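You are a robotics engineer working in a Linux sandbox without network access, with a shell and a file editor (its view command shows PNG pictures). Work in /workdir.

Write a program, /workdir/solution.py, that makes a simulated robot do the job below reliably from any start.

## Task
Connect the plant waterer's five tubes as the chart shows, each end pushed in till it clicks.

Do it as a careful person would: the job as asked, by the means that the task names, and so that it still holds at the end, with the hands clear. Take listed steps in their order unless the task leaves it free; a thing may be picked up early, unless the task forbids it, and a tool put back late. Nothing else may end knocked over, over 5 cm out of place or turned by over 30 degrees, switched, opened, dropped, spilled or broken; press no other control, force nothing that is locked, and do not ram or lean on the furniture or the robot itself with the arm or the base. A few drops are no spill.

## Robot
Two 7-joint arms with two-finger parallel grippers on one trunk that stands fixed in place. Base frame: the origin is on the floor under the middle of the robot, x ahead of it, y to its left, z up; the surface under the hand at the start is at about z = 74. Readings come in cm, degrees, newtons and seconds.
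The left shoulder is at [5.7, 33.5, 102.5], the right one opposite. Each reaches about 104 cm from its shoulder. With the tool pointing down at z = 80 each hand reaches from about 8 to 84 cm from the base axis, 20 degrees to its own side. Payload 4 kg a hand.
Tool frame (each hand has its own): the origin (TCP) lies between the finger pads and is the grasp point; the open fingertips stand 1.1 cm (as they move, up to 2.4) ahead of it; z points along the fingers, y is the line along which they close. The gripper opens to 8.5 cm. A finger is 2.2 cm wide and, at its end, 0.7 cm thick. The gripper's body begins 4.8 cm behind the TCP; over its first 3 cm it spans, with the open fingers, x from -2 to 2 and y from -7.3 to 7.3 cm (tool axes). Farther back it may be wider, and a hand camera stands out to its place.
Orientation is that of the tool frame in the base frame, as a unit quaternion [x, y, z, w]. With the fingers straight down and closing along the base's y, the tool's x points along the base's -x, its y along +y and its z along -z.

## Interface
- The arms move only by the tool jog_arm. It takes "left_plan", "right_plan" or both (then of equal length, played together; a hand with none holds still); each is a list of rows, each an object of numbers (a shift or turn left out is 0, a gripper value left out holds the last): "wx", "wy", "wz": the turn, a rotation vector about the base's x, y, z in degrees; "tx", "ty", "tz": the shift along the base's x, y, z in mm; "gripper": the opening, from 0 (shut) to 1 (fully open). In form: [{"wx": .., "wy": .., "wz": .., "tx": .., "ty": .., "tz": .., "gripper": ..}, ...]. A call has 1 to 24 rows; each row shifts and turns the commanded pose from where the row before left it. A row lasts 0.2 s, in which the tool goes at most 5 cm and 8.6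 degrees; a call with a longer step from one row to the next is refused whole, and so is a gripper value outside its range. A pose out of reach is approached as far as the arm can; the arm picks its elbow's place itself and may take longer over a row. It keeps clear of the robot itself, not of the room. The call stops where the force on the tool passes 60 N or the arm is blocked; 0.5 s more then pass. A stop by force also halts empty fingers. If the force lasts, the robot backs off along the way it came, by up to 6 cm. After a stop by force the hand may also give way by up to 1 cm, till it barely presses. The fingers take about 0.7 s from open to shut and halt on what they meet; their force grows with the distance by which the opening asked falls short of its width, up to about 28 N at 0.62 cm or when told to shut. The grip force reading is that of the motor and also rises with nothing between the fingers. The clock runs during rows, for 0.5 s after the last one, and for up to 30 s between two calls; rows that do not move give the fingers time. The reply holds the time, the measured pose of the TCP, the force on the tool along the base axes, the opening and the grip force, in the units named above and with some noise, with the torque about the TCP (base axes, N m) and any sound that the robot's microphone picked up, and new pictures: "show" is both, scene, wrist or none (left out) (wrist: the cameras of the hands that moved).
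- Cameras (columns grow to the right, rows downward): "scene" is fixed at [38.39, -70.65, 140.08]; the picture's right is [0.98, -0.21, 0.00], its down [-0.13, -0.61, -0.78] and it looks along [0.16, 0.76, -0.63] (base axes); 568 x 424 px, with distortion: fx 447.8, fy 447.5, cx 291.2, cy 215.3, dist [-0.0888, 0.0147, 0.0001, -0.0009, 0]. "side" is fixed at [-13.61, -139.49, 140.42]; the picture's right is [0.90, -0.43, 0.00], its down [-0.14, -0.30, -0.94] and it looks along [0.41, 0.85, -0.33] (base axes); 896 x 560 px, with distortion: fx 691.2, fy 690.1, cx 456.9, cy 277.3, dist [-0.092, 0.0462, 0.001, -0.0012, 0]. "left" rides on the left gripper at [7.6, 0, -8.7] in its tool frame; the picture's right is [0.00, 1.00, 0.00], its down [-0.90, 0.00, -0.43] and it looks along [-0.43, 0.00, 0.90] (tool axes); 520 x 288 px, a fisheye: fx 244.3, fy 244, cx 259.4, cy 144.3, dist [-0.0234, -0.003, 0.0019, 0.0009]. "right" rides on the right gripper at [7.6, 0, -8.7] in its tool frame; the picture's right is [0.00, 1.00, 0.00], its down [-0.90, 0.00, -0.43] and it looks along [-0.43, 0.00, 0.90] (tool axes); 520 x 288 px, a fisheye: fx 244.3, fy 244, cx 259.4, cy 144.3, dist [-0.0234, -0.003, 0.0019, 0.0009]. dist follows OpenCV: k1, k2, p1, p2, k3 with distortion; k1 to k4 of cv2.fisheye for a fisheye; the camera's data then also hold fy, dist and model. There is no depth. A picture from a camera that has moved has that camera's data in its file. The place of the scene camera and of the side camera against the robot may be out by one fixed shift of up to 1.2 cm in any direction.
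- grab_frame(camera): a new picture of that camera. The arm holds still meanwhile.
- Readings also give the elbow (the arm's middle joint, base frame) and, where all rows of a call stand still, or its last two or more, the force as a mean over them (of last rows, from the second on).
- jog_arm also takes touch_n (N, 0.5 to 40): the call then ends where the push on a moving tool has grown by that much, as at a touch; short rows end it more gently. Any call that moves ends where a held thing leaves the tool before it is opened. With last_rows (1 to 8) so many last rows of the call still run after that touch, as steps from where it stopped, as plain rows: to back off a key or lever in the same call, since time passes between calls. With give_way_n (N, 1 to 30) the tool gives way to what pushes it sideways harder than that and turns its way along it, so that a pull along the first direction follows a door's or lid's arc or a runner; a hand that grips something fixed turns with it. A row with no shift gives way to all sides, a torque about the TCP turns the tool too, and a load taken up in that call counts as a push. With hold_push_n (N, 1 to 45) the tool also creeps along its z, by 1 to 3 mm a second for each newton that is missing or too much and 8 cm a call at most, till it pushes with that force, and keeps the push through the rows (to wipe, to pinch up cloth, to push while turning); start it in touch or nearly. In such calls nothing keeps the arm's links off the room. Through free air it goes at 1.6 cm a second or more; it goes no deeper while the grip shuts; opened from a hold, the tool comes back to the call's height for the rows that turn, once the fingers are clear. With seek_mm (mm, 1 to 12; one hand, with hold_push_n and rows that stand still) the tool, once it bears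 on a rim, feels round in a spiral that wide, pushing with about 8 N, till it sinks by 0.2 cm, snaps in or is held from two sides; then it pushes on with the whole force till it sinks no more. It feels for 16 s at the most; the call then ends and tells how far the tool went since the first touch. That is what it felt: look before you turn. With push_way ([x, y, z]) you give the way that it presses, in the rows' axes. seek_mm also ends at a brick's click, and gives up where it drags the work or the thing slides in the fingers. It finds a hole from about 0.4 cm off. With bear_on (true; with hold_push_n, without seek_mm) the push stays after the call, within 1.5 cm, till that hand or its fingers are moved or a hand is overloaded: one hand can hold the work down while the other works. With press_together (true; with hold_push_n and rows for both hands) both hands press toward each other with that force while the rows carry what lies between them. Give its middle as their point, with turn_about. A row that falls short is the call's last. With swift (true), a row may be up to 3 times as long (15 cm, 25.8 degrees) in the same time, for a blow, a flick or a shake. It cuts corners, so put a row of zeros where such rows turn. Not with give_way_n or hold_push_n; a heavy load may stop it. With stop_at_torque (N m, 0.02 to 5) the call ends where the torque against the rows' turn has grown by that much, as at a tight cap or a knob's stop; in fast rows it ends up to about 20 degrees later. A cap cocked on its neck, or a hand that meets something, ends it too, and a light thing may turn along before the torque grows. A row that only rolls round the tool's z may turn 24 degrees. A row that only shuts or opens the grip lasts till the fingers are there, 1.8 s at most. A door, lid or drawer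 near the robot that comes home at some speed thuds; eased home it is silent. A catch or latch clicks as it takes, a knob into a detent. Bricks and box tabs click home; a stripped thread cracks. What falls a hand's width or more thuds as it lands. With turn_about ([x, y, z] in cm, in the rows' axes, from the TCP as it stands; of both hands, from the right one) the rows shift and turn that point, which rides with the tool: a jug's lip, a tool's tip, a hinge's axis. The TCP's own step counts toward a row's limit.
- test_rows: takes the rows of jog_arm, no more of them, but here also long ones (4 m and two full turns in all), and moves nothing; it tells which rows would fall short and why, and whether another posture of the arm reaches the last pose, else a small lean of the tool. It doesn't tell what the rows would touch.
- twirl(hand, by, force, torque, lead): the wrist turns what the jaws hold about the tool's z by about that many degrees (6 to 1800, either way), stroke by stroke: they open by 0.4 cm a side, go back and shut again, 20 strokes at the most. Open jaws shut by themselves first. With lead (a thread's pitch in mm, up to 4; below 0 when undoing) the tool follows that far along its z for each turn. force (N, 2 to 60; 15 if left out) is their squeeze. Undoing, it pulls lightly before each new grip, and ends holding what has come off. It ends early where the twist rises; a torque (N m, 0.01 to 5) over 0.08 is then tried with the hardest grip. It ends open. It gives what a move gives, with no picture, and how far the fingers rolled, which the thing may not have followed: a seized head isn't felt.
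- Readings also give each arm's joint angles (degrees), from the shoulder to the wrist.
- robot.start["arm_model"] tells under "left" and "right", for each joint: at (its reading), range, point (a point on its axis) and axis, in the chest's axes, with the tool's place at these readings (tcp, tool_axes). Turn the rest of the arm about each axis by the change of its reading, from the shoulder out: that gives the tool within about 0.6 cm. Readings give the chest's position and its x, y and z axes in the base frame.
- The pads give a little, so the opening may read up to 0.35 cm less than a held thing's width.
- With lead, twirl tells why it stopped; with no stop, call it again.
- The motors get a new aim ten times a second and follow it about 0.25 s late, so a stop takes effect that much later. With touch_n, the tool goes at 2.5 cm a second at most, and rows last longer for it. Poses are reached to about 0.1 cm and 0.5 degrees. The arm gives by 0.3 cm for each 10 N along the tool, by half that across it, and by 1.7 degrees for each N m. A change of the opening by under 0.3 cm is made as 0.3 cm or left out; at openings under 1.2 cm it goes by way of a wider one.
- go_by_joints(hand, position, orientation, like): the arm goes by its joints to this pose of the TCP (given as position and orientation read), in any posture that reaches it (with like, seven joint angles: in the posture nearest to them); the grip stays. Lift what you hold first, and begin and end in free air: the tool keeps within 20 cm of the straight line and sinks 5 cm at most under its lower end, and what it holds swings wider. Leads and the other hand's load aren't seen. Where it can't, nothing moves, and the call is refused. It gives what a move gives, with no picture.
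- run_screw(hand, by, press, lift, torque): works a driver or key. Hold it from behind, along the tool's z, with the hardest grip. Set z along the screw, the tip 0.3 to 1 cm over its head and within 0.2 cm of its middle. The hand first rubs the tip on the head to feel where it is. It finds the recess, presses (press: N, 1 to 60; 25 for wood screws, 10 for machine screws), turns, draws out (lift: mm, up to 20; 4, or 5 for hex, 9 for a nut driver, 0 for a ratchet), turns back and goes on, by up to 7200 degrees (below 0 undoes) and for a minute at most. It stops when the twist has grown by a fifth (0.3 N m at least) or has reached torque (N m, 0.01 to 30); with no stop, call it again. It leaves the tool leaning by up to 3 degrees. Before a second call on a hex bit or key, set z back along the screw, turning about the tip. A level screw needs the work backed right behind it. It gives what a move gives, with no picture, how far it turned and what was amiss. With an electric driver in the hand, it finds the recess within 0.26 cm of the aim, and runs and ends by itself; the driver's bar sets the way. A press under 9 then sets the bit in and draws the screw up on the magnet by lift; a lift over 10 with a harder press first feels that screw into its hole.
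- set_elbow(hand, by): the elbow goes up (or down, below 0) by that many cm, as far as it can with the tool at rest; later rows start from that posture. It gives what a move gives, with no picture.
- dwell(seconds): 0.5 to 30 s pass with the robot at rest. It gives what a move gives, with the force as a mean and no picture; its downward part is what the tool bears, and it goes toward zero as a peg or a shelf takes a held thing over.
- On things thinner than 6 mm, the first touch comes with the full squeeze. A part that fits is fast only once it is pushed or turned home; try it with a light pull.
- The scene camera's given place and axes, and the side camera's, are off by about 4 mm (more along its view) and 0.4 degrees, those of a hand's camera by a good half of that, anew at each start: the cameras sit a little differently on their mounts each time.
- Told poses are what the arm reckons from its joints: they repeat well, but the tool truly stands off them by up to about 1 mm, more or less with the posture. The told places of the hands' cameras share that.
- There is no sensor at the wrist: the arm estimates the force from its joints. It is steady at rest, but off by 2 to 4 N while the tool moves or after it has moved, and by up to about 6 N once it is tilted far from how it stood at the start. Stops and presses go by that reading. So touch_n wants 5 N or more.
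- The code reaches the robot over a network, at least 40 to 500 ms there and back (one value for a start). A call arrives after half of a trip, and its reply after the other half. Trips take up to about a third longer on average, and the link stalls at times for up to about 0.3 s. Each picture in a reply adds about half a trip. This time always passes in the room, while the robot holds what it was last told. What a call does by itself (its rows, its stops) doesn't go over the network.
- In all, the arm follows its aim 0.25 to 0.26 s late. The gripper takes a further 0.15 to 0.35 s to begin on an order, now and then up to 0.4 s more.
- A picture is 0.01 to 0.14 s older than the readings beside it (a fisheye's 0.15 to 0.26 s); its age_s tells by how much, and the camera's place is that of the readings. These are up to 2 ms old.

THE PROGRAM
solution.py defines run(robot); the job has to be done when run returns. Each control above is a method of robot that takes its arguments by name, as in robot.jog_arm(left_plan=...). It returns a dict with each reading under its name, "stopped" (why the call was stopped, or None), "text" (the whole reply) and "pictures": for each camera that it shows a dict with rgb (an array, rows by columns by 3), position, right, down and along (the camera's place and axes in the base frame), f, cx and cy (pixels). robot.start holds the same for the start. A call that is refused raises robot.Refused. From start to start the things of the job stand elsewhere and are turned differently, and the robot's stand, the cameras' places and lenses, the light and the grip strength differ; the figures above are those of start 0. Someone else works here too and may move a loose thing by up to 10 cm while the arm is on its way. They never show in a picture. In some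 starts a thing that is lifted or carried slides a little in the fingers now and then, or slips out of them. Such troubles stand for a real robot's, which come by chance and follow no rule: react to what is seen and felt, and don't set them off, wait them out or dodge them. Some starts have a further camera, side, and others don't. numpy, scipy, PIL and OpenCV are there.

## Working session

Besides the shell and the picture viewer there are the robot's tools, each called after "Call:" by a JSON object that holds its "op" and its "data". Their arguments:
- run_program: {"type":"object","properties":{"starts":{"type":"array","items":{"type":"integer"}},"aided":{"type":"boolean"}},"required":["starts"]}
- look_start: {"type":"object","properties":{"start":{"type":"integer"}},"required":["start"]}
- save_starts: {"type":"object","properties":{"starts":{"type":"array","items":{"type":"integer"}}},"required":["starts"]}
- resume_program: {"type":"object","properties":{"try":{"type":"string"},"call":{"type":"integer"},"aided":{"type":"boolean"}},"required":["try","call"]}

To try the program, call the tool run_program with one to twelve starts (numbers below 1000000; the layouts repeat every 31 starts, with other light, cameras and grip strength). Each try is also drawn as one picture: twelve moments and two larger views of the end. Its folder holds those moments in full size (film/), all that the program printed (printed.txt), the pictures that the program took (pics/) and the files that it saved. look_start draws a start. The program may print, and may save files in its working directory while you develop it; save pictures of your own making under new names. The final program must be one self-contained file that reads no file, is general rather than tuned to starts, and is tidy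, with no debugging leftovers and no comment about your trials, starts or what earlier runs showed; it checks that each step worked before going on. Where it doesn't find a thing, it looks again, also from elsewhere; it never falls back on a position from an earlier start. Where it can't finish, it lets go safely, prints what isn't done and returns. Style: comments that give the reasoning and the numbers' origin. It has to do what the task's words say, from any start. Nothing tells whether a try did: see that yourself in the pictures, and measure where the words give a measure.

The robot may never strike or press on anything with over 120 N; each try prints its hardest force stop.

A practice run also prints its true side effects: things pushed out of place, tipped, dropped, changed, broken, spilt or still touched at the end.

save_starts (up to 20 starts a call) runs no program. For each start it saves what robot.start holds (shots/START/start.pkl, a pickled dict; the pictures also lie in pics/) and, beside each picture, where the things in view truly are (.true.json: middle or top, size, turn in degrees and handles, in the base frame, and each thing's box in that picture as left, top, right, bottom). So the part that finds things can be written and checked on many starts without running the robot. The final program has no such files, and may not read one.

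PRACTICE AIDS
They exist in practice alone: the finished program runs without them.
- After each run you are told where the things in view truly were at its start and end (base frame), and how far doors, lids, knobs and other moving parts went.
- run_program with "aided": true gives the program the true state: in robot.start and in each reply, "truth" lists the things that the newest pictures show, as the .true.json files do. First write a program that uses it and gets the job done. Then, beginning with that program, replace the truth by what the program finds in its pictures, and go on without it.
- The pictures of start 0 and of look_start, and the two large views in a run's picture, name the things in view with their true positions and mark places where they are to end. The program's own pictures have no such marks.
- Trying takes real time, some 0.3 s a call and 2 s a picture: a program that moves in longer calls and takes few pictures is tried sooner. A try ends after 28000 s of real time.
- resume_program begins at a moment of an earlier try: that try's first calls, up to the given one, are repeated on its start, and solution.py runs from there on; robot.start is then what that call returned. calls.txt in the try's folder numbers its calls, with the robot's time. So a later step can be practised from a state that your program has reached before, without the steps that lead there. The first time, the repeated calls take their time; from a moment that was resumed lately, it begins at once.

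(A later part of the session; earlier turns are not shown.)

View /workdir/tmp/a.png

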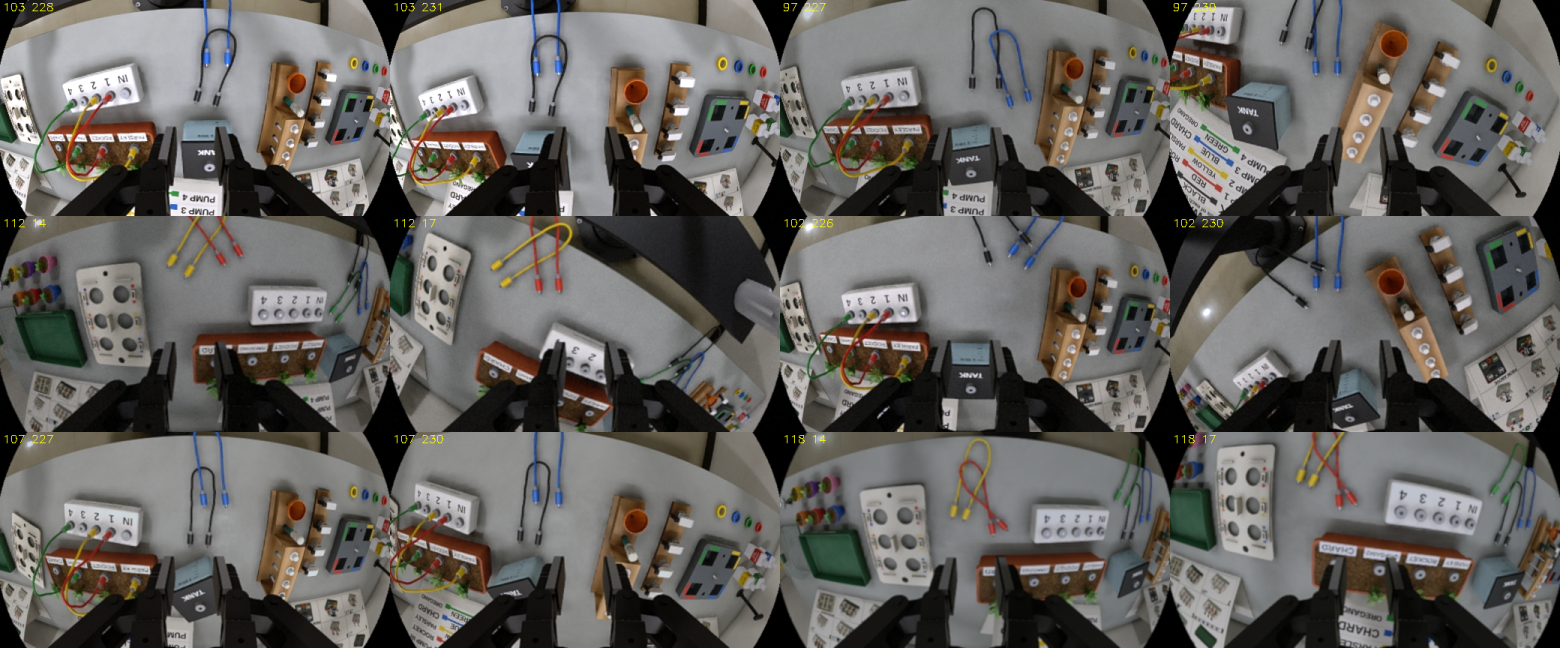

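```bash
cd /workdir && wc -l src/*.py dev.py && cat src/a_base.py && cat src/b_vision.py | head -330
```

```text
   78 src/a_base.py
  483 src/b_vision.py
  235 src/c_motion.py
  513 src/d_task.py
   43 dev.py
 1352 total
import time

import cv2
import numpy as np
from scipy import ndimage
from scipy.optimize import least_squares
from scipy.spatial import cKDTree
from scipy.spatial.transform import Rotation

X, Y, Z = np.eye(3)
TABLE = 74.0
NEAR_EDGE = 13.0    # the table's edge is some 15 cm before the pump's ports; this keeps inside it
FULL_OPENING = 8.5
CAMERA = np.array([7.6, 0.0, -8.7])     # a hand's camera in its tool's frame

# A plug, measured in close pictures: a coloured barrel, a steel spigot ahead of it and a grey
# cone behind it. Its place is the barrel's middle, its axis points to the spigot.
BARREL_R, BARREL_HALF = 0.7, 1.3
SPIGOT, CONE, CONE_R = 0.8, 0.8, 0.5
RIM = 1.22      # the barrel's edges are rounded, so its rims show this far from its middle
TUBE_R = 0.25
# A port is an upright grey boss with a dark mouth. Its place is the middle of its top.
BOSS_R, BOSS_HEIGHT, MOUTH_R = 1.1, 1.2, 0.3

# Shares of red, green and blue in the tubes' colours once the table is balanced to grey.
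HUES = {"red": (0.60, 0.215, 0.185), "yellow": (0.487, 0.417, 0.096),
        "blue": (0.157, 0.29, 0.553), "green": (0.235, 0.50, 0.265)}


def unit(v):
    v = np.asarray(v, float)
    return v / np.maximum(np.linalg.norm(v, axis=-1, keepdims=True), 1e-9)


def dist(a, b):
    return float(np.linalg.norm(np.asarray(a) - b))


def turn(axis, degrees):
    return Rotation.from_rotvec(unit(axis) * np.radians(degrees)).as_matrix()


def heading(azimuth):
    """The level unit vector at this azimuth (0 ahead, 90 to the robot's left)."""
    return np.array([np.cos(np.radians(azimuth)), np.sin(np.radians(azimuth)), 0.0])


def azimuth_of(v):
    return float(np.degrees(np.arctan2(v[1], v[0])))


def angle_between(a, b):
    return float(np.degrees(np.arccos(np.clip(unit(a) @ unit(b), -1, 1))))


def wrap(degrees):
    return (degrees + 180) % 360 - 180


def ramp(x, low, high):
    """0 at low, 1 at high and straight in between; high may be the smaller one."""
    return np.clip((x - low) / (high - low), 0, 1)


def grid(low, high, step):
    """Points that fill a box, as an array of shape (nx, ny, nz, 3)."""
    steps = np.broadcast_to(step, 3)
    axes = [np.arange(a, b + 1e-6, s) for a, b, s in zip(low, high, steps)]
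    return np.stack(np.meshgrid(*axes, indexing="ij"), -1)


def directions(middle, spread, step):
    """Unit vectors about step degrees apart that lie within spread degrees of middle."""
    count = int(41253 / step ** 2)                   # a sphere has 41253 square degrees
    k = np.arange(count) + 0.5
    z, a = 1 - 2 * k / count, k * np.pi * (3 - 5 ** 0.5)
    v = np.stack([np.sqrt(1 - z * z) * np.cos(a), np.sqrt(1 - z * z) * np.sin(a), z], -1)
    return v[v @ unit(middle) >= np.cos(np.radians(spread))]


# ---------------------------------------------------------------------------- seeing

class View:
    """One picture of a hand's fisheye camera, balanced so that the table is (1, 1, 1)."""

    def __init__(self, picture, grey=None, shift=0.0):
        self.eye = np.array(picture["position"], float) + shift
        self.axes = np.array([picture[k] for k in ("right", "down", "along")], float)
        self.focal = np.array([picture["f"], picture["fy"]], float)
        self.middle = np.array([picture["cx"], picture["cy"]], float)
        self.lens = np.array(picture["dist"], float)
        self.rgb = picture["rgb"].astype(np.float32)
        # The lens's round rim cuts off the corners, about 255 px from the middle.
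        rows, cols = np.indices(self.rgb.shape[:2])
        self.free = (np.hypot(cols - self.middle[0], rows - self.middle[1]) < 250).astype(np.float32)
        self.grey = self.table_colour() if grey is None else grey
        self.rgb /= self.grey.astype(np.float32)
        self.masks = {}

    def table_colour(self):
        """The table fills most of what lies before the robot, so the median is its colour."""
        spots = grid([34, -35, TABLE], [60, 35, TABLE], 1.0).reshape(-1, 3)
        colours = self.at(self.rgb, spots[self.sees(spots)])
        return np.median(colours, axis=0) if len(colours) > 50 else np.median(self.rgb, axis=(0, 1))

    def project(self, points):
        p = (np.asarray(points, float) - self.eye) @ self.axes.T
        r = np.hypot(p[..., 0], p[..., 1]) + 1e-12
        t = np.arctan2(r, p[..., 2])
        s = t * np.polyval(np.r_[self.lens[::-1], 1], t * t) / r
        return p[..., :2] * s[..., None] * self.focal + self.middle

    def cm_per_pixel(self, point):
        return dist(point, self.eye) / self.focal[0]

    @staticmethod
    def sample(image, pixels):
        """The image's values at pixels of any shape; 0 outside of it."""
        flat = pixels.reshape(-1, 2).astype(np.float32)
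        padded = np.zeros((len(flat) // 1024 + 1, 1024, 2), np.float32)
        padded.reshape(-1, 2)[:len(flat)] = np.clip(flat, -9, 9999)
        values = cv2.remap(image, padded, None, cv2.INTER_LINEAR)
        return values.reshape(-1, *image.shape[2:])[:len(flat)].reshape(pixels.shape[:-1] + image.shape[2:])

    def at(self, image, points):
        return self.sample(image, self.project(points))

    def sees(self, points):
        return self.at(self.free, points) > 0.5

    def hide(self, corners):
        """Marks the outline of a convex body, such as a finger, as showing nothing."""
        outline = cv2.convexHull(np.clip(self.project(corners), -2000, 2000).astype(np.int32))
        cv2.fillConvexPoly(self.free, outline, 0)

    def blurred(self, image, point, cm):
        return cv2.GaussianBlur(image, (0, 0), max(cm / self.cm_per_pixel(point), 0.5))

    def mask(self, colour):
        """How far each pixel has this tube's colour, from 0 to 1."""
        if colour not in self.masks:
            rgb = cv2.GaussianBlur(self.rgb, (0, 0), 0.7)
            # The added 0.06 keeps the grain of dark pixels from passing for colour.
            tint = (rgb + 0.06) / (rgb + 0.06).sum(-1, keepdims=True) - 1 / 3
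            depth = np.linalg.norm(tint, axis=-1) + 1e-6
            if colour == "black":
                # A black barrel has 0.2 to 0.5 of the table's brightness.
                mask = ramp(rgb.max(-1), 0.72, 0.48) * ramp(depth, 0.11, 0.06)
            else:
                hue = np.array(HUES[colour]) - 1 / 3
                off = np.degrees(np.arccos(np.clip(tint @ unit(hue) / depth, -1, 1)))
                # The trough's terracotta is only some 13 degrees of hue from the red.
                near, far = (7, 15) if colour == "red" else (14, 26)
                mask = ramp(depth / np.linalg.norm(hue), 0.22, 0.55) * ramp(off, far, near)
            self.masks[colour] = (mask * self.free).astype(np.float32)
        return self.masks[colour]

    def strength(self, colour):
        """Like mask, but linear in the pixels' values, so that blur doesn't shift its edges."""
        way = -np.ones(3) / 3 if colour == "black" else unit(np.array(HUES[colour]) - 1 / 3)
        return (self.rgb @ way).astype(np.float32)

    def contrast(self, colour):
        """Falls by 1 or more from a tube to what is behind it. For black that is a ratio of 1.6
        in brightness, which also tells it from the tank's dark lid."""
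        if colour == "black":
            return -2.1 * np.log(cv2.GaussianBlur(self.rgb, (0, 0), 0.7).max(-1) + 0.05)
        return 1.4 * self.mask(colour)

    def edges(self, image, points, outward, reach, signed):
        """Looks for an edge across each point, up to reach pixels either way.

        Gives the edges' pixels, their normals and their steepness. With signed, only an edge
        counts at which the image falls outward.
        """
        pixels = self.project(points)
        across = unit(np.cross(outward, points - self.eye))
        along = self.project(points + 0.1 * across) - pixels
        normal = unit(along[:, ::-1] * [1, -1])
        normal *= np.sign((normal * (self.project(points + 0.1 * outward) - pixels)).sum(1))[:, None]
        steps = np.arange(-reach - 1, reach + 1.01, 0.25)
        spots = (pixels[:, None, None] + steps[:, None, None] * normal[:, None, None]
                 + np.array([-1, 0, 1])[:, None] * along[:, None, None])
        slope = -4 * ndimage.gaussian_filter1d(self.sample(image, spots).mean(2), 3, axis=1, order=1)
        slope = np.maximum(slope, 0) if signed else np.linalg.norm(slope, axis=-1)
        peaks = (slope[:, 1:-1] >= slope[:, :-2]) & (slope[:, 1:-1] > slope[:, 2:])
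        rating = slope[:, 1:-1] * peaks * np.exp(-(steps[1:-1] / reach) ** 2) * (abs(steps[1:-1]) <= reach)
        k, i = rating.argmax(1) + 1, np.arange(len(points))
        before, top, after = slope[i, k - 1], slope[i, k], slope[i, k + 1]
        shift = steps[k] + 0.125 * np.clip((after - before) / (2 * top - before - after + 1e-9), -1, 1)
        shown = (self.sample(self.free, spots[:, [0, -1], 1]).min(1) > 0.5) & (rating.max(1) > 0)
        return pixels + shift[:, None] * normal, normal, top * shown


def fit_outline(views, images, outline, guess, prior, signed, reaches):
    """Moves a model till its outline lies on the edges of all views.

    outline(view, parameters) gives points and their outward directions; prior(parameters) gives
    further residuals. Returns the parameters and the share of the outline that met an edge.
    """
    x = np.append(guess, 0.0)       # the last one: by how many pixels blur swells the outline
    for reach in reaches:
        found = [v.edges(im, *outline(v, x[:-1]), reach, signed) for v, im in zip(views, images)]
        steep = np.concatenate([f[2] for f in found])
        weight = np.minimum(steep / max(np.percentile(steep, 60), 0.02), 1)

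        def misses(y):
            return np.concatenate([((v.project(outline(v, y[:-1])[0]) - pixels) * normal).sum(1) + y[-1]
                                   for v, (pixels, normal, _) in zip(views, found)])

        for _ in range(2):          # edges are good to about 0.5 px; strays lose their weight
            trust = weight / np.sqrt(1 + (misses(x) / (0.35 * reach)) ** 2) / 0.5
            x = least_squares(lambda y: np.r_[misses(y) * trust, prior(y[:-1]), y[-1] / 0.3], x,
                              diff_step=1e-5, max_nfev=8).x
    return x[:-1], float(np.mean((abs(misses(x)) < 1.0) & (weight > 0.3)))


class Plug:
    """A plug's place and axis, and how well it matched."""

    def __init__(self, place, axis, score=0.0):
        self.place, self.axis, self.score = np.array(place, float), unit(axis), score

    @property
    def tip(self):
        return self.place + (BARREL_HALF + SPIGOT) * self.axis


def plug_outline(view, place, axis):
    """Points on the edges between a barrel's colour and the rest, and their outward directions."""
    side = unit(np.cross(axis, place - view.eye))
    near = np.cross(axis, side)
    near *= np.sign(near @ (view.eye - place))
    points, outward = [], []
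    flanks = [(s, BARREL_R) for s in (-1.0, -0.6, -0.2, 0.2, 0.6, 1.0)]
    # The tube leaves the cone straight, and the longer base makes the axis more exact.
    flanks += [(s, TUBE_R) for s in (-2.4, -2.8, -3.2, -3.6)]
    for s, r in flanks:
        for sign in (1, -1):
            points.append(place + s * axis + sign * r * side)
            outward.append(sign * side)
    # An end that faces away shows its rim's near half. On an end that faces the camera the
    # colour ends at the far half of the rim, and at the near half of the cone's foot.
    for end in (1, -1):
        middle = place + end * RIM * axis
        facing = end * axis @ (view.eye - middle) > 0
        if not facing:
            arcs = [(BARREL_R, 1, t) for t in (-0.5, -0.35, -0.15, 0.15, 0.35, 0.5)]
        elif end == 1:
            arcs = [(BARREL_R, -1, t) for t in (-0.55, -0.48, -0.4, 0.4, 0.48, 0.55)]
        else:
            arcs = [(CONE_R, 1, t) for t in (-0.3, -0.2, -0.07, 0.07, 0.2, 0.3)]
        for r, half, t in arcs:
            points.append(middle + t * side + half * np.sqrt(r * r - t * t) * near)
            outward.append(end * axis)
    return np.array(points), np.array(outward)


def plug_scores(view, colour, places, axes):
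    """How like a plug each place looks with each axis; about 1 for a clean one, 0 for none."""
    ray = unit(places - view.eye)[:, None]
    cos = (ray * axes).sum(-1, keepdims=True)
    along, sin = unit(axes - cos * ray), np.sqrt(1 - cos ** 2)
    # Where the barrel's colour ends in the picture, ahead and behind, and where the tube's begins.
    front = BARREL_HALF * sin + 0.8 * BARREL_R * abs(cos)
    back = -BARREL_HALF * sin + CONE_R * cos
    tube = -(BARREL_HALF + CONE) * sin - 0.3
    pixels = view.project(places)[:, None]
    slopes = np.stack([view.project(places + 0.1 * e) - pixels[:, 0] for e in (X, Y, Z)], 1) * 10
    along, side = along @ slopes, np.cross(ray, along) @ slopes
    mask, contrast = view.mask(colour), view.contrast(colour)

    def at(image, s, t):
        return view.sample(image, pixels + s * along + t * side)

    # Each pair is a spot on the plug or its tube and one just off it.
    pairs = [((k * sin, 0.45 * t), (k * sin, 0.98 * t)) for k in (-0.9, 0, 0.9) for t in (1, -1)]
    pairs += [((front - 0.35, 0.3 * t), (front + 0.35, 0.5 * t)) for t in (1, -1)]
    pairs += [((back + 0.35, 0.2 * t), (back - 0.35, 0.2 * t)) for t in (1, -1)]
    pairs += [((tube - k, 0), (tube - k, 0.6 * t)) for k in (0.1, 1.0) for t in (1, -1)]
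    edges = np.mean([np.clip(at(contrast, *on) - at(contrast, *off), -1, 1) for on, off in pairs], axis=0)
    inside = np.mean([at(mask, k * sin, 0) for k in (-0.5, 0.2, 0.9)], axis=0)
    return edges - 0.5 * (1 - inside)


def refine_plug(views, colour, plug, slack=(0.6, 0.6, 0.6), lean=0.3, frame=np.eye(3)):
    """Fits a plug to the edges. slack (cm, along frame's columns) and lean (rad) say how far
    off the given plug may be."""
    def outline(view, x):
        return plug_outline(view, x[:3], unit(x[3:]))

    def prior(x):
        return np.r_[(x[:3] - plug.place) @ frame / slack, (x[3:] - plug.axis) / lean]

    first = max(2.5, 0.3 / views[0].cm_per_pixel(plug.place))
    x, share = fit_outline(views, [v.strength(colour) for v in views], outline,
                           np.r_[plug.place, plug.axis], prior, True, (first, 2.5, 1.8))
    return Plug(x[:3], x[3:], share)


def find_plugs(views, colour, places, axes, most=2):
    """The plugs of this colour among the places and axes on offer, the likeliest first."""
    places = places.reshape(-1, 3)
    middle = places.mean(0)
    # Blurred by half a barrel's radius, a barrel stays over 0.6 and a tube falls under it.
    thick = np.array([v.at(v.blurred(v.mask(colour), middle, 0.35), places) for v in views])
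    broad = np.array([v.at(v.blurred(v.mask(colour), middle, 1.5), places) for v in views])
    rating = np.where(thick.min(0) > 0.5, (thick - broad).mean(0), 0)
    best = np.argsort(-rating)[:max(60000 // len(axes), 300)]
    places = places[best[rating[best] > 0.1]]
    if not len(places):
        return []
    scores = np.mean([plug_scores(v, colour, places, axes) for v in views], axis=0)
    plugs = []
    while len(plugs) < most and scores.max() > 0.42:
        i, k = np.unravel_index(scores.argmax(), scores.shape)
        plugs.append(Plug(places[i], axes[k], float(scores[i, k])))
        # Another plug may touch this one, but can't overlap it in the picture.
        off, side = places - places[i], unit(np.cross(axes[k], places[i] - views[0].eye))
        scores[(abs(off @ axes[k]) < 2.4) & (abs(off @ side) < 1.25)] = 0
    return plugs


def shows(view, colour, plug):
    """Whether the plug's colour is where its barrel should be."""
    side = unit(np.cross(plug.axis, plug.place - view.eye))
    spots = np.array([plug.place + s * plug.axis + t * side for s in (-0.7, 0, 0.7) for t in (-0.3, 0, 0.3)])
    return view.at(view.mask(colour), spots).mean() > 0.5


def slide_of(views, colour, plugs):
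    """How far a held plug sits ahead of where it is reckoned to be, going by the front rim of its
    barrel. plugs gives the reckoned plug for each view."""
    slides, falls = np.arange(-1.2, 1.21, 0.05), 0
    for view, plug in zip(views, plugs):
        side = unit(np.cross(plug.axis, plug.place - view.eye))
        rim = plug.place + RIM * plug.axis + 0.55 * np.cross(plug.axis, side) + np.outer(slides, plug.axis)
        for t in (-0.4, 0.4):
            on, off = (view.at(view.contrast(colour), rim + t * side + s * plug.axis) for s in (-0.12, 0.12))
            falls = falls + np.clip(on - off, -1, 1) * view.at(view.mask(colour), rim - 0.4 * plug.axis)
    return float(np.average(slides, weights=np.maximum(falls - 0.7 * falls.max(), 0) + 1e-9))


def tail_score(view, colour, plug):
    """How clearly a thin line runs on from a plug's cone, followed for 8 cm; about 1 for a tube.
    Leaves and other things of a plug's colour and size have none."""
    step = 0.5 / view.cm_per_pixel(plug.place)
    spot, beyond = view.project(plug.place - np.outer([2.2, 3.2], plug.axis))
    angle, contrast, lines = azimuth_of(beyond - spot), view.contrast(colour), []
    for _ in range(16):
        angles = angle + np.arange(-20, 21, 4)
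        ways = np.array([heading(a)[:2] for a in angles]) * step
        spots = spot + np.array([1, 2])[:, None, None] * ways
        beside = [view.sample(contrast, spots + 1.3 * sign * ways[:, ::-1] * [1, -1]) for sign in (1, -1)]
        line = np.minimum(view.sample(contrast, spots) - np.maximum(*beside), 1.2).mean(0)
        best = np.argmax(line - 0.004 * abs(angles - angle))    # straight on under a crossing tube
        spot, angle = spots[0, best], angles[best]
        lines.append(np.clip(line[best], 0, 1))
    return float(np.mean(lines))


def lies_under(view, colour, others, spots):
    """How clearly another tube crosses over this one: its colour shows in a gap of this one's line."""
    def thin(name):
        """Only lines count, so that the dark floor isn't taken for the black tube."""
        return view.mask(name) * ramp(view.blurred(view.mask(name), spots.mean(0), 1.2), 0.62, 0.45)

    if not others:
        return 0.0
    own = thin(colour)
    cover = np.max([view.at(thin(name), spots) for name in others], axis=0) * (1 - view.at(own, spots))
    spots, cover = spots[cover > 0.4], cover[cover > 0.4]
    if not len(spots):
        return 0.0
    ways = np.array([heading(a) for a in range(0, 180, 6)])
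    # Half the gap is 0.5 cm at a square crossing, and more at a shallow one or under a plug.
    lines = [np.min([view.at(own, spots[:, None] + sign * (gap + step) * ways)
                     for sign in (1, -1) for step in (0, 0.4, 0.8)], axis=0).max(1) for gap in (0.5, 0.9, 1.4)]
    return float(np.minimum(np.max(lines, axis=0), cover).max())


def crowding(view, plug):
    """The share of the two fingers' footprints beside a lying plug that isn't bare table."""
    side = unit(np.cross(Z, plug.axis))
    spots = np.array([plug.place + s * plug.axis + sign * t * side - 0.3 * Z for sign in (1, -1)
                      for s in np.linspace(-1.2, 1.2, 9) for t in np.linspace(1.1, 2.3, 6)])
    tubes = np.max([view.at(view.mask(name), spots) for name in (*HUES, "black")], axis=0)
    colours = view.at(view.rgb, spots)
    tinted = ramp(np.ptp(colours, axis=1) / (colours.mean(1) + 0.1), 0.2, 0.4)
    return float(np.max([tubes, tinted, ramp(colours.mean(1), 1.35, 1.55)], axis=0).mean())


def clutter(view, points, parts):
    """How far each point may lie in some thing other than the parts, from 0 to 1. A point that is
    seen against bare table is in free air."""
    rgb = cv2.GaussianBlur(view.rgb, (0, 0), 1.0)
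    light = rgb.mean(-1)
    things = ((np.ptp(rgb, axis=-1) > 0.3 * (light + 0.1)) | (light > 1.4) | (light < 0.4)).astype(np.float32)
    middle = points.reshape(-1, 3).mean(0)
    size = int(2.2 / view.cm_per_pixel(middle * [1, 1, 0] + TABLE * Z)) | 1     # wider than a plug
    things = cv2.morphologyEx(things, cv2.MORPH_OPEN, cv2.getStructuringElement(cv2.MORPH_ELLIPSE, (size, size)))
    bare = view.at(view.blurred((1 - things) * view.free, middle, 0.7), points)
    # What lies behind a point doesn't count if it is one of the parts, or the floor beyond the
    # table's edge.
    ground = view.eye + (points - view.eye) * ((TABLE - view.eye[2]) / (points[..., 2:] - view.eye[2]))
    rays = np.linspace(points, ground, 10)
    known = np.min([part.gap(rays).min(0) for part in parts.values()], axis=0) < 1.2
    return np.where(known | (ground[..., 0] < parts["pump"].place[0] - NEAR_EDGE), 0, 1 - bare)
```

```bash
cd /workdir && sed -n '331,800p' src/b_vision.py
```

```text
def pad_outline():
    """Points on the edges of the fully open pads, in the tool's frame, and the way in which the
    picture gets lighter across them. Each pad is a grey plate with a dark facing; the sizes are
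    means over many pictures."""
    y, tip, foot, half = FULL_OPENING / 2, 1.1, -2.43, 0.975
    edges = (([half, y, tip], [half, y + 0.6, tip], Z, 4), ([half, y, tip], [-half, y, tip], -Y, 6),
             ([-half, y, tip], [-half, y, foot], -Y, 8), ([half, y + 0.28, tip], [half, y + 0.28, foot], Y, 8),
             ([half, y + 0.28, foot], [half, y + 0.75, foot], Z, 3))
    points, lighter = [], []
    for start, end, way, count in edges:
        for t in np.linspace(0.2, 0.8, count):
            point = start + t * np.subtract(end, start)
            across = unit(np.cross(np.subtract(end, start), point - CAMERA))
            for mirror in ([1, 1, 1], [1, -1, 1]):
                points.append(point * mirror)
                lighter.append(across * np.sign(across @ way) * mirror)
    return np.array(points), np.array(lighter)


def find_mount(views, poses):
    """How far a hand's camera sits off its told place, in the tool's frame, going by where the
    open pads appear. The error is often 3 mm, which is too much for a grip on a plug."""
    points, lighter = pad_outline()
    images = [-np.log(view.rgb.mean(-1) + 0.15) for view in views]
    poses = dict(zip(views, poses))

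    def outline(view, shift):
        place, axes = poses[view]
        return place + (points - shift) @ axes.T, lighter @ axes.T

    shifts, scores = grid([-0.8] * 3, [0.8] * 3, 0.1).reshape(-1, 3), 0
    for view, image in zip(views, images):
        spots, ways = outline(view, shifts[:, None])
        steps = view.at(image, spots - 0.1 * ways) - view.at(image, spots + 0.1 * ways)
        scores = scores + np.clip(steps, -0.3, 0.3).mean(1)
    return fit_outline(views, images, outline, shifts[scores.argmax()], lambda x: x / 0.3, True, (3, 2, 1.5))


def port_outline(view, place):
    """Points on a port's rim and mouth, and their outward directions."""
    angles = np.radians(np.r_[np.arange(0, 360, 15), np.arange(0, 360, 30)])
    outward = np.stack([np.cos(angles), np.sin(angles), 0 * angles], -1)
    return place + outward * np.r_[[BOSS_R] * 24, [MOUTH_R] * 12][:, None], outward


def find_port(views, guess, within, slack=0.25):
    """A port's place within so many cm of the guess, and the share of its outline that shows.
    slack (cm) is how far off the guess's height may be."""
    places = grid(guess - [within, within, 0], guess + [within, within, 0], 0.07).reshape(-1, 3)
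    scores = 0
    for view in views:
        ring, outward = port_outline(view, np.zeros(3))
        # The foot of the boss and its flanks tell the top's rim from the foot's.
        toward = unit((view.eye - guess) * [1, 1, 0])
        front = np.flatnonzero(outward[:24] @ toward > 0.2)[::2]
        flanks = np.cross(Z, toward) * np.array([[1], [-1], [1], [-1]])
        ring = np.r_[ring, ring[front] - BOSS_HEIGHT * Z, BOSS_R * flanks - np.outer([0.4, 0.4, 0.8, 0.8], Z)]
        outward = np.r_[outward, outward[front], flanks]
        along = view.project(guess + ring + 0.1 * np.cross(outward, Z)) - view.project(guess + ring)
        normal = unit(along[:, ::-1] * [1, -1])
        light = view.blurred(np.sqrt(view.rgb[..., 2].copy()), guess, 0.07)
        slopes = np.dstack([cv2.Sobel(light, -1, 1, 0), cv2.Sobel(light, -1, 0, 1)]) / 8
        across = abs((view.at(slopes, places[:, None] + ring) * normal).sum(-1))
        # Steepness per cm, capped so that one strong edge can't outweigh a whole faint ring.
        scores = scores + np.minimum(across / view.cm_per_pixel(guess), 0.3).mean(1)
    coarse = places[scores.argmax()]

    def prior(x):
        return (x - coarse) / [1.0, 1.0, slack]

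    return fit_outline(views, [v.rgb for v in views], port_outline, coarse, prior, False, (2.5, 2.0, 1.5))


class Part:
    """The pump, the trough or the tank: how it looks from above, and where it stands.

    Its own axes are u (away from the robot) and v (to the left), from the middle of its ports.
    """

    def __init__(self, ports, top, face, body, shade, marks, plants=None):
        self.ports = ports          # each port's v
        self.top = top              # height of the ports' tops
        self.face = face            # height of the face they stand on
        self.body = body            # least u, greatest u and half the length along v
        self.shade = shade          # brightness of the face, and of the ports
        self.marks = marks          # patches on the face: u, v, half sizes, brightness
        self.boxes = [([body[0], -body[2], TABLE - 9], [body[1], body[2], face])] + ([plants] if plants else [])
        self.place, self.yaw = None, 0.0

    def to_room(self, points):
        return np.asarray(points, float) @ turn(Z, self.yaw).T + self.place * [1, 1, 0]

    def port(self, name):
        return self.to_room([0, self.ports[name], self.top])

    def gap(self, points):
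        """How far points are from the part; below 0 inside it."""
        own = (points - self.place * [1, 1, 0]) @ turn(Z, self.yaw)
        beyond = np.array([np.maximum(low - own, own - high) for low, high in self.boxes])
        return (np.linalg.norm(np.maximum(beyond, 0), axis=-1) + np.minimum(beyond.max(-1), 0)).min(0)

    def template(self, yaw, step):
        """The part from above, how much each spot of that counts, and the picture's half size.
        The walls hide the table beside the face, so the rim counts little."""
        u0, u1, half = self.body
        size = step * np.ceil(np.array([max(-u0, u1) + 1.5, half + 1.5, 0]) / step)
        u, v, _ = np.moveaxis(grid(-size, size, step)[:, :, 0] @ turn(Z, yaw), -1, 0)
        outside = np.maximum(np.maximum(u0 - u, u - u1), abs(v) - half)
        image = np.where(outside < 0, self.shade[0], 1.0)
        for mu, mv, du, dv, shade in self.marks:
            image[(abs(u - mu) < du) & (abs(v - mv) < dv)] = shade
        weight = np.select([outside < 0, outside < 1.5], [1, 0.25], 0)
        for pv in self.ports.values():
            image[np.hypot(u, v - pv) < BOSS_R] = self.shade[1]
            weight[np.hypot(u, v - pv) < 2 * BOSS_R] = 3
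        return cv2.GaussianBlur(image.astype(np.float32), (0, 0), 1.0), weight.astype(np.float32), size

    def match(self, views, low, high, yaws=range(-45, 46, 3)):
        """The best correlation of the template with a map of the face's plane, between two
        corners: score, place and yaw. What the fingers hide is left out."""
        step, best = 0.3, (0.0, None, 0.0)
        height = (self.top + self.face) / 2
        margin = np.array([8.7, self.body[2] + 1.8, 0])
        spots = grid([*low, height] - margin, [*high, height] + margin, step)[:, :, 0]
        for view in views:
            seen = view.sees(spots).astype(np.float32)
            image = np.minimum(view.at(view.rgb[..., 2].copy(), spots), 1.7)
            for yaw in yaws:
                template, weight, size = self.template(yaw, step)
                n, a, b, aa, bb, ab = (cv2.matchTemplate(seen * image ** p, weight * template ** q, cv2.TM_CCORR)
                                       for p, q in ((0, 0), (1, 0), (0, 1), (2, 0), (0, 2), (1, 1)))
                n = np.maximum(n, 1)
                spread = np.maximum(aa - a * a / n, 0.003 * n) * np.maximum(bb - b * b / n, 0.003 * n)
                scores = (ab - a * b / n) / np.sqrt(spread) * ramp(n / weight.sum(), 0.2, 0.85)
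                i, k = np.unravel_index(scores.argmax(), scores.shape)
                if scores[i, k] > best[0]:
                    best = (float(scores[i, k]), spots[i, k] + size, float(yaw))
        return best


def make_parts():
    """Sizes as measured in rectified close pictures; brightness is that against the table."""
    pump = dict(zip(("IN", "1", "2", "3", "4"), 3.82 * np.array([2, 1, 0, -1, -2])))
    trough = dict(zip(("PARSLEY", "ROCKET", "OREGANO", "CHARD"), 8.25 * np.array([1.5, 0.5, -0.5, -1.5])))
    return {
        "pump": Part(pump, 79.6, 78.4, (-5.3, 2.6, 10.0), (1.6, 0.9),
                     [(-3.0, v, 0.8, 0.5, 1.1) for v in pump.values()]),
        "trough": Part(trough, 81.8, 80.6, (-4.3, 6.8, 17.0), (0.25, 1.3),
                       [(-2.9, v, 1.1, 3.5, 1.4) for v in trough.values()], ([2, -15, TABLE], [6.9, 15, 85.3])),
        "tank": Part({"TANK": 0.0}, 85.2, 84.0, (-5.7, 4.6, 5.7), (0.45, 1.3), [(-3.2, 0, 0.7, 2.4, 0.9)]),
    }
```

```bash
cd /workdir && cat src/c_motion.py
```

```text
# ---------------------------------------------------------------------------- moving

DOWN = np.diag([-1.0, 1.0, -1.0])   # fingers down, camera toward the robot
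ELBOW_OUT = 13.0    # with the elbows this far outward the arms keep apart, and no upper arm is upright


def tool_axes(camera_azimuth, tilt=0.0, lean_azimuth=None):
    """The hand with its camera toward one azimuth, leaning by tilt toward that or another one."""
    lean = camera_azimuth if lean_azimuth is None else lean_azimuth
    return turn(heading(lean + 90), tilt) @ turn(Z, camera_azimuth - 180) @ DOWN


def lean_and_spin(axes):
    """Splits an orientation into a lean (a level rotation vector) and the camera's azimuth."""
    up = -axes[:, 2]
    lean = unit(np.cross(Z, up)) * np.arccos(np.clip(up[2], -1, 1))
    return lean, azimuth_of(Rotation.from_rotvec(-lean).apply(axes[:, 0]))


def finger_bodies(opening):
    """Corners of boxes that hold the fingers and their links, in the tool's frame."""
    tip, half = 2.4 - 1.3 * (opening / FULL_OPENING) ** 2, opening / 2
    # Each end of a box: its z, its half width along x, and from where to where it spans y.
    finger = ((tip, 1.15, half, half + 0.8), (tip - 3.8, 1.4, half, half + 1.5))
    links = ((tip - 3.8, 1.9, half, half + 3.3), (-8.0, 3.0, min(half, 1.0), 7.5))
    return [np.array([[x * width, sign * y, z] for z, width, *span in body for x in (-1, 1) for y in span])
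            for body in (finger, links) for sign in (1, -1)]


class Leg:
    """A stretch of a hand's way: straight, with lean and spin changing evenly."""

    def __init__(self, start, end, extra_spin=0):
        self.start, self.end = start, end
        self.lean, self.spin = lean_and_spin(start[1])
        lean, spin = lean_and_spin(end[1])
        self.more_lean, self.more_spin = lean - self.lean, wrap(spin - self.spin) + extra_spin
        self.length = dist(start[0], end[0])
        # Lean and spin add up unevenly, so the angle is reckoned at the fastest rate on the way.
        steps = Rotation.from_matrix([self.pose(share)[1] for share in np.linspace(0, 1, 9)])
        self.angle = 8 * np.degrees((steps[1:] * steps[:-1].inv()).magnitude().max())

    def pose(self, share):
        lean = Rotation.from_rotvec(self.lean + share * self.more_lean).as_matrix()
        return (self.start[0] + share * (self.end[0] - self.start[0]),
                lean @ tool_axes(self.spin + share * self.more_spin))

    def rows(self, shares):
        poses = [self.pose(s) for s in shares]
        steps = [np.r_[10 * (b[0] - a[0]), Rotation.from_matrix(b[1] @ a[1].T).as_rotvec(degrees=True)]
                 for a, b in zip(poses, poses[1:])]
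        return [dict(zip(("tx", "ty", "tz", "wx", "wy", "wz"), map(float, s))) for s in steps]


class Arm:
    """One arm: its last readings, and a model of how its joints will move."""

    def __init__(self, name, start):
        self.name, self.side = name, 1 if name == "left" else -1
        model = start["arm_model"][name]
        chest, origin = np.array(start["chest axes"]).T, np.array(start["chest position"])
        self.zero, self.limit = np.array(model["at"]), np.array(model["range"])
        self.points = np.array(model["point"]) @ chest.T + origin
        self.hinges = unit(np.array(model["axis"]) @ chest.T)
        self.tool = chest @ model["tcp"] + origin, chest @ np.array(model["tool_axes"]).T
        self.read(start)
        self.grey = None            # the table's colour to its camera
        self.mount = np.zeros(3)    # how far that camera sits off its told place
        self.held = None            # the plug between its fingers, in the tool's frame
        self.ready = False          # whether that grip is fit to push the plug home

    def read(self, reply):
        self.place = np.array(reply[self.name + "_position"], float)
        self.axes = Rotation.from_quat(reply[self.name + "_orientation"]).as_matrix()
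        self.joints = np.array(reply[self.name + "_joint angles"], float)
        self.force = np.array(reply.get(self.name + "_mean force", reply[self.name + "_contact_force"]))
        self.opening = reply[self.name + "_width"]

    @property
    def pose(self):
        return self.place, self.axes

    def forward(self, joints):
        """The tool's place and axes, and each joint's point and axis."""
        turns = Rotation.from_rotvec(self.hinges * np.radians(joints - self.zero)[:, None]).as_matrix()
        axes, shift, points, hinges = np.eye(3), np.zeros(3), [], []
        for point, hinge, own in zip(self.points, self.hinges, turns):
            points.append(axes @ point + shift)
            hinges.append(axes @ hinge)
            shift, axes = shift + axes @ (point - own @ point), axes @ own
        return axes @ self.tool[0] + shift, axes @ self.tool[1], np.array(points), np.array(hinges)

    def follow(self, leg):
        """The joints after a leg, and the strain on it: how far the tool misses (cm) and a
        twentieth of the degrees by which joints want to pass their stops.

        Like the robot, it takes the least joint motion and holds a joint at its stop.
        """
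        count, joints, worst, excess = int(max(leg.length / 4, leg.angle / 10)) + 1, self.joints, 0.0, 0.0
        for k in range(1, count + 1):
            goal, goal_axes = leg.pose(k / count)
            for attempt in range(4):
                place, axes, points, hinges = self.forward(joints)
                miss = np.r_[(goal - place) / 20, Rotation.from_matrix(goal_axes @ axes.T).as_rotvec()]
                if attempt == 3 or np.linalg.norm(miss) < 0.003:
                    break
                slopes = np.r_[np.cross(hinges, place - points).T / 20, hinges.T]
                for _ in range(2):
                    step = np.degrees(slopes.T @ np.linalg.solve(slopes @ slopes.T + 1e-3 * np.eye(6), miss))
                    moved = np.clip(joints + step, self.limit[:, 0] + 1, self.limit[:, 1] - 1)
                    excess += abs(joints + step - moved).sum()
                    slopes = slopes * (moved == joints + step)
                joints = moved
            worst = max(worst, 20 * np.linalg.norm(miss), (14 - joints[1]) / 5)
        return joints, worst + excess / 20

    def leg_to(self, pose, may_unwind=True):
        """The leg to a pose. The last joint can't pass its stop, so the hand may have to spin
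        the long way round."""
        leg = Leg(self.pose, pose)
        if may_unwind:
            strain = self.follow(leg)[1]
            if strain > 0.8:
                other = Leg(self.pose, pose, -360 * np.sign(leg.more_spin))
                if self.follow(other)[1] + 0.5 < strain:
                    return other
        return leg

    def elbow_out(self, joints):
        """How far the elbow stands to the arm's own side of the upright plane through shoulder
        and wrist."""
        points = self.forward(joints)[2]
        return self.side * (points[3] - points[1]) @ unit(np.cross(Z, points[5] - points[1]))

    def posture(self, pose):
        """Joints for a pose with the elbow up and outward."""
        def misses(joints):
            place, axes = self.forward(joints)[:2]
            return np.r_[place - pose[0], 20 * Rotation.from_matrix(axes @ pose[1].T).as_rotvec(),
                         0.05 * (self.elbow_out(joints) - ELBOW_OUT)]

        bounds = self.limit[:, 0] + 4, self.limit[:, 1] - 4
        bounds[0][[1, 5]] = 10      # shoulder and wrist bend one way only
        fits = [least_squares(misses, [0, 35, -30, 85, 10, 70, last], bounds=bounds, max_nfev=40)
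                for last in (-120, 0, 120)]
        return min(fits, key=lambda fit: fit.cost + 1e-7 * np.sum(fit.x[:3] ** 2)).x

    def reaches(self, pose):
        return dist(self.forward(self.posture(pose))[0], pose[0]) < 0.3

    def to_room(self, plug):
        return Plug(self.place + self.axes @ plug.place, self.axes @ plug.axis, plug.score)

    def to_tool(self, plug):
        return Plug((plug.place - self.place) @ self.axes, plug.axis @ self.axes, plug.score)


class Mishap(Exception):
    """A step didn't work out; the text says how."""


class Rig:
    """The robot with both arms and their cameras."""

    def __init__(self, robot):
        self.robot = robot
        self.clicks = 0
        self.arms = self.left, self.right = Arm("left", robot.start), Arm("right", robot.start)

    def other(self, arm):
        return self.right if arm is self.left else self.left

    def call(self, control, **arguments):
        reply = getattr(self.robot, control)(**arguments)
        for arm in self.arms:
            arm.read(reply)
        self.clicks += any(line.startswith("heard") and ("snap" in line or "click" in line)
                           for line in reply["text"].splitlines())
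        return reply

    def jog(self, plans, **options):
        return self.call("jog_arm", **{arm.name + "_plan": rows for arm, rows in plans.items()}, **options)

    def move(self, goals, speed=4.5, opening=None, may_unwind=False, must_arrive=True, **options):
        """Takes hands to poses together. speed is in cm a row; the first and last rows are shorter."""
        legs = {arm: arm.leg_to(pose, may_unwind) for arm, pose in goals.items()}
        # The robot takes 8.6 degrees a row at most.
        need = max(max(leg.length / speed, leg.angle / min(8.2, 3 * speed)) for leg in legs.values())
        sizes = np.r_[0.5, np.ones(max(int(np.ceil(need - 1)), 0)), 0.5]
        shares = np.r_[0, np.cumsum(sizes) / sizes.sum()]
        plans = {arm: leg.rows(shares) for arm, leg in legs.items()}
        for arm, width in (opening or {}).items():
            plans[arm][0]["gripper"] = width / FULL_OPENING
        for k in range(0, len(sizes), 24):
            reply = self.jog({arm: rows[k:k + 24] for arm, rows in plans.items()}, **options)
            if reply["stopped"]:
                break
        for arm, (place, axes) in goals.items():
            if must_arrive and (dist(arm.place, place) > 0.6 or angle_between(arm.axes[:, 0], axes[:, 0]) > 3):
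                raise Mishap(f"the {arm.name} hand " + ("met something" if reply["stopped"] else "fell short"))

    def feel(self, arm, pose, speed=2.0, **options):
        """A move among things, which ends at a light touch. The force reading wanders by 4 N."""
        self.move({arm: pose}, speed, touch_n=10, **options)

    def travel(self, arm, pose, opening=None):
        """Takes an empty hand through free air, and mends the arm's posture if that has drifted."""
        joints, strain = arm.follow(arm.leg_to(pose))
        if strain > 0.8 or abs(arm.elbow_out(joints) - ELBOW_OUT) > 5:
            try:
                self.call("go_by_joints", hand=arm.name, position=pose[0].tolist(),
                          orientation=Rotation.from_matrix(pose[1]).as_quat().tolist(),
                          like=arm.posture(pose).tolist())
            except self.robot.Refused as refusal:
                dbg('refused', refusal)
                pass                # the rows below then take it there in its present posture
        self.move({arm: pose}, 3 if arm.held else 4.5, {arm: opening} if opening else None, may_unwind=True)

    def grip(self, arm, width):
        return self.jog({arm: [{"gripper": width / FULL_OPENING}]})

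    def wait(self, seconds):
        return self.call("dwell", seconds=seconds)

    def bare_look(self, arm):
        time.sleep(0.35)            # a picture is up to 0.26 s old, and the arm follows 0.25 s late
        return View(self.robot.grab_frame(camera=arm.name)["pictures"][arm.name], arm.grey, arm.axes @ arm.mount)

    def look(self, arm):
        view = self.bare_look(arm)
        for corners in finger_bodies(arm.opening):
            view.hide(arm.place + corners @ arm.axes.T)
        return view
```

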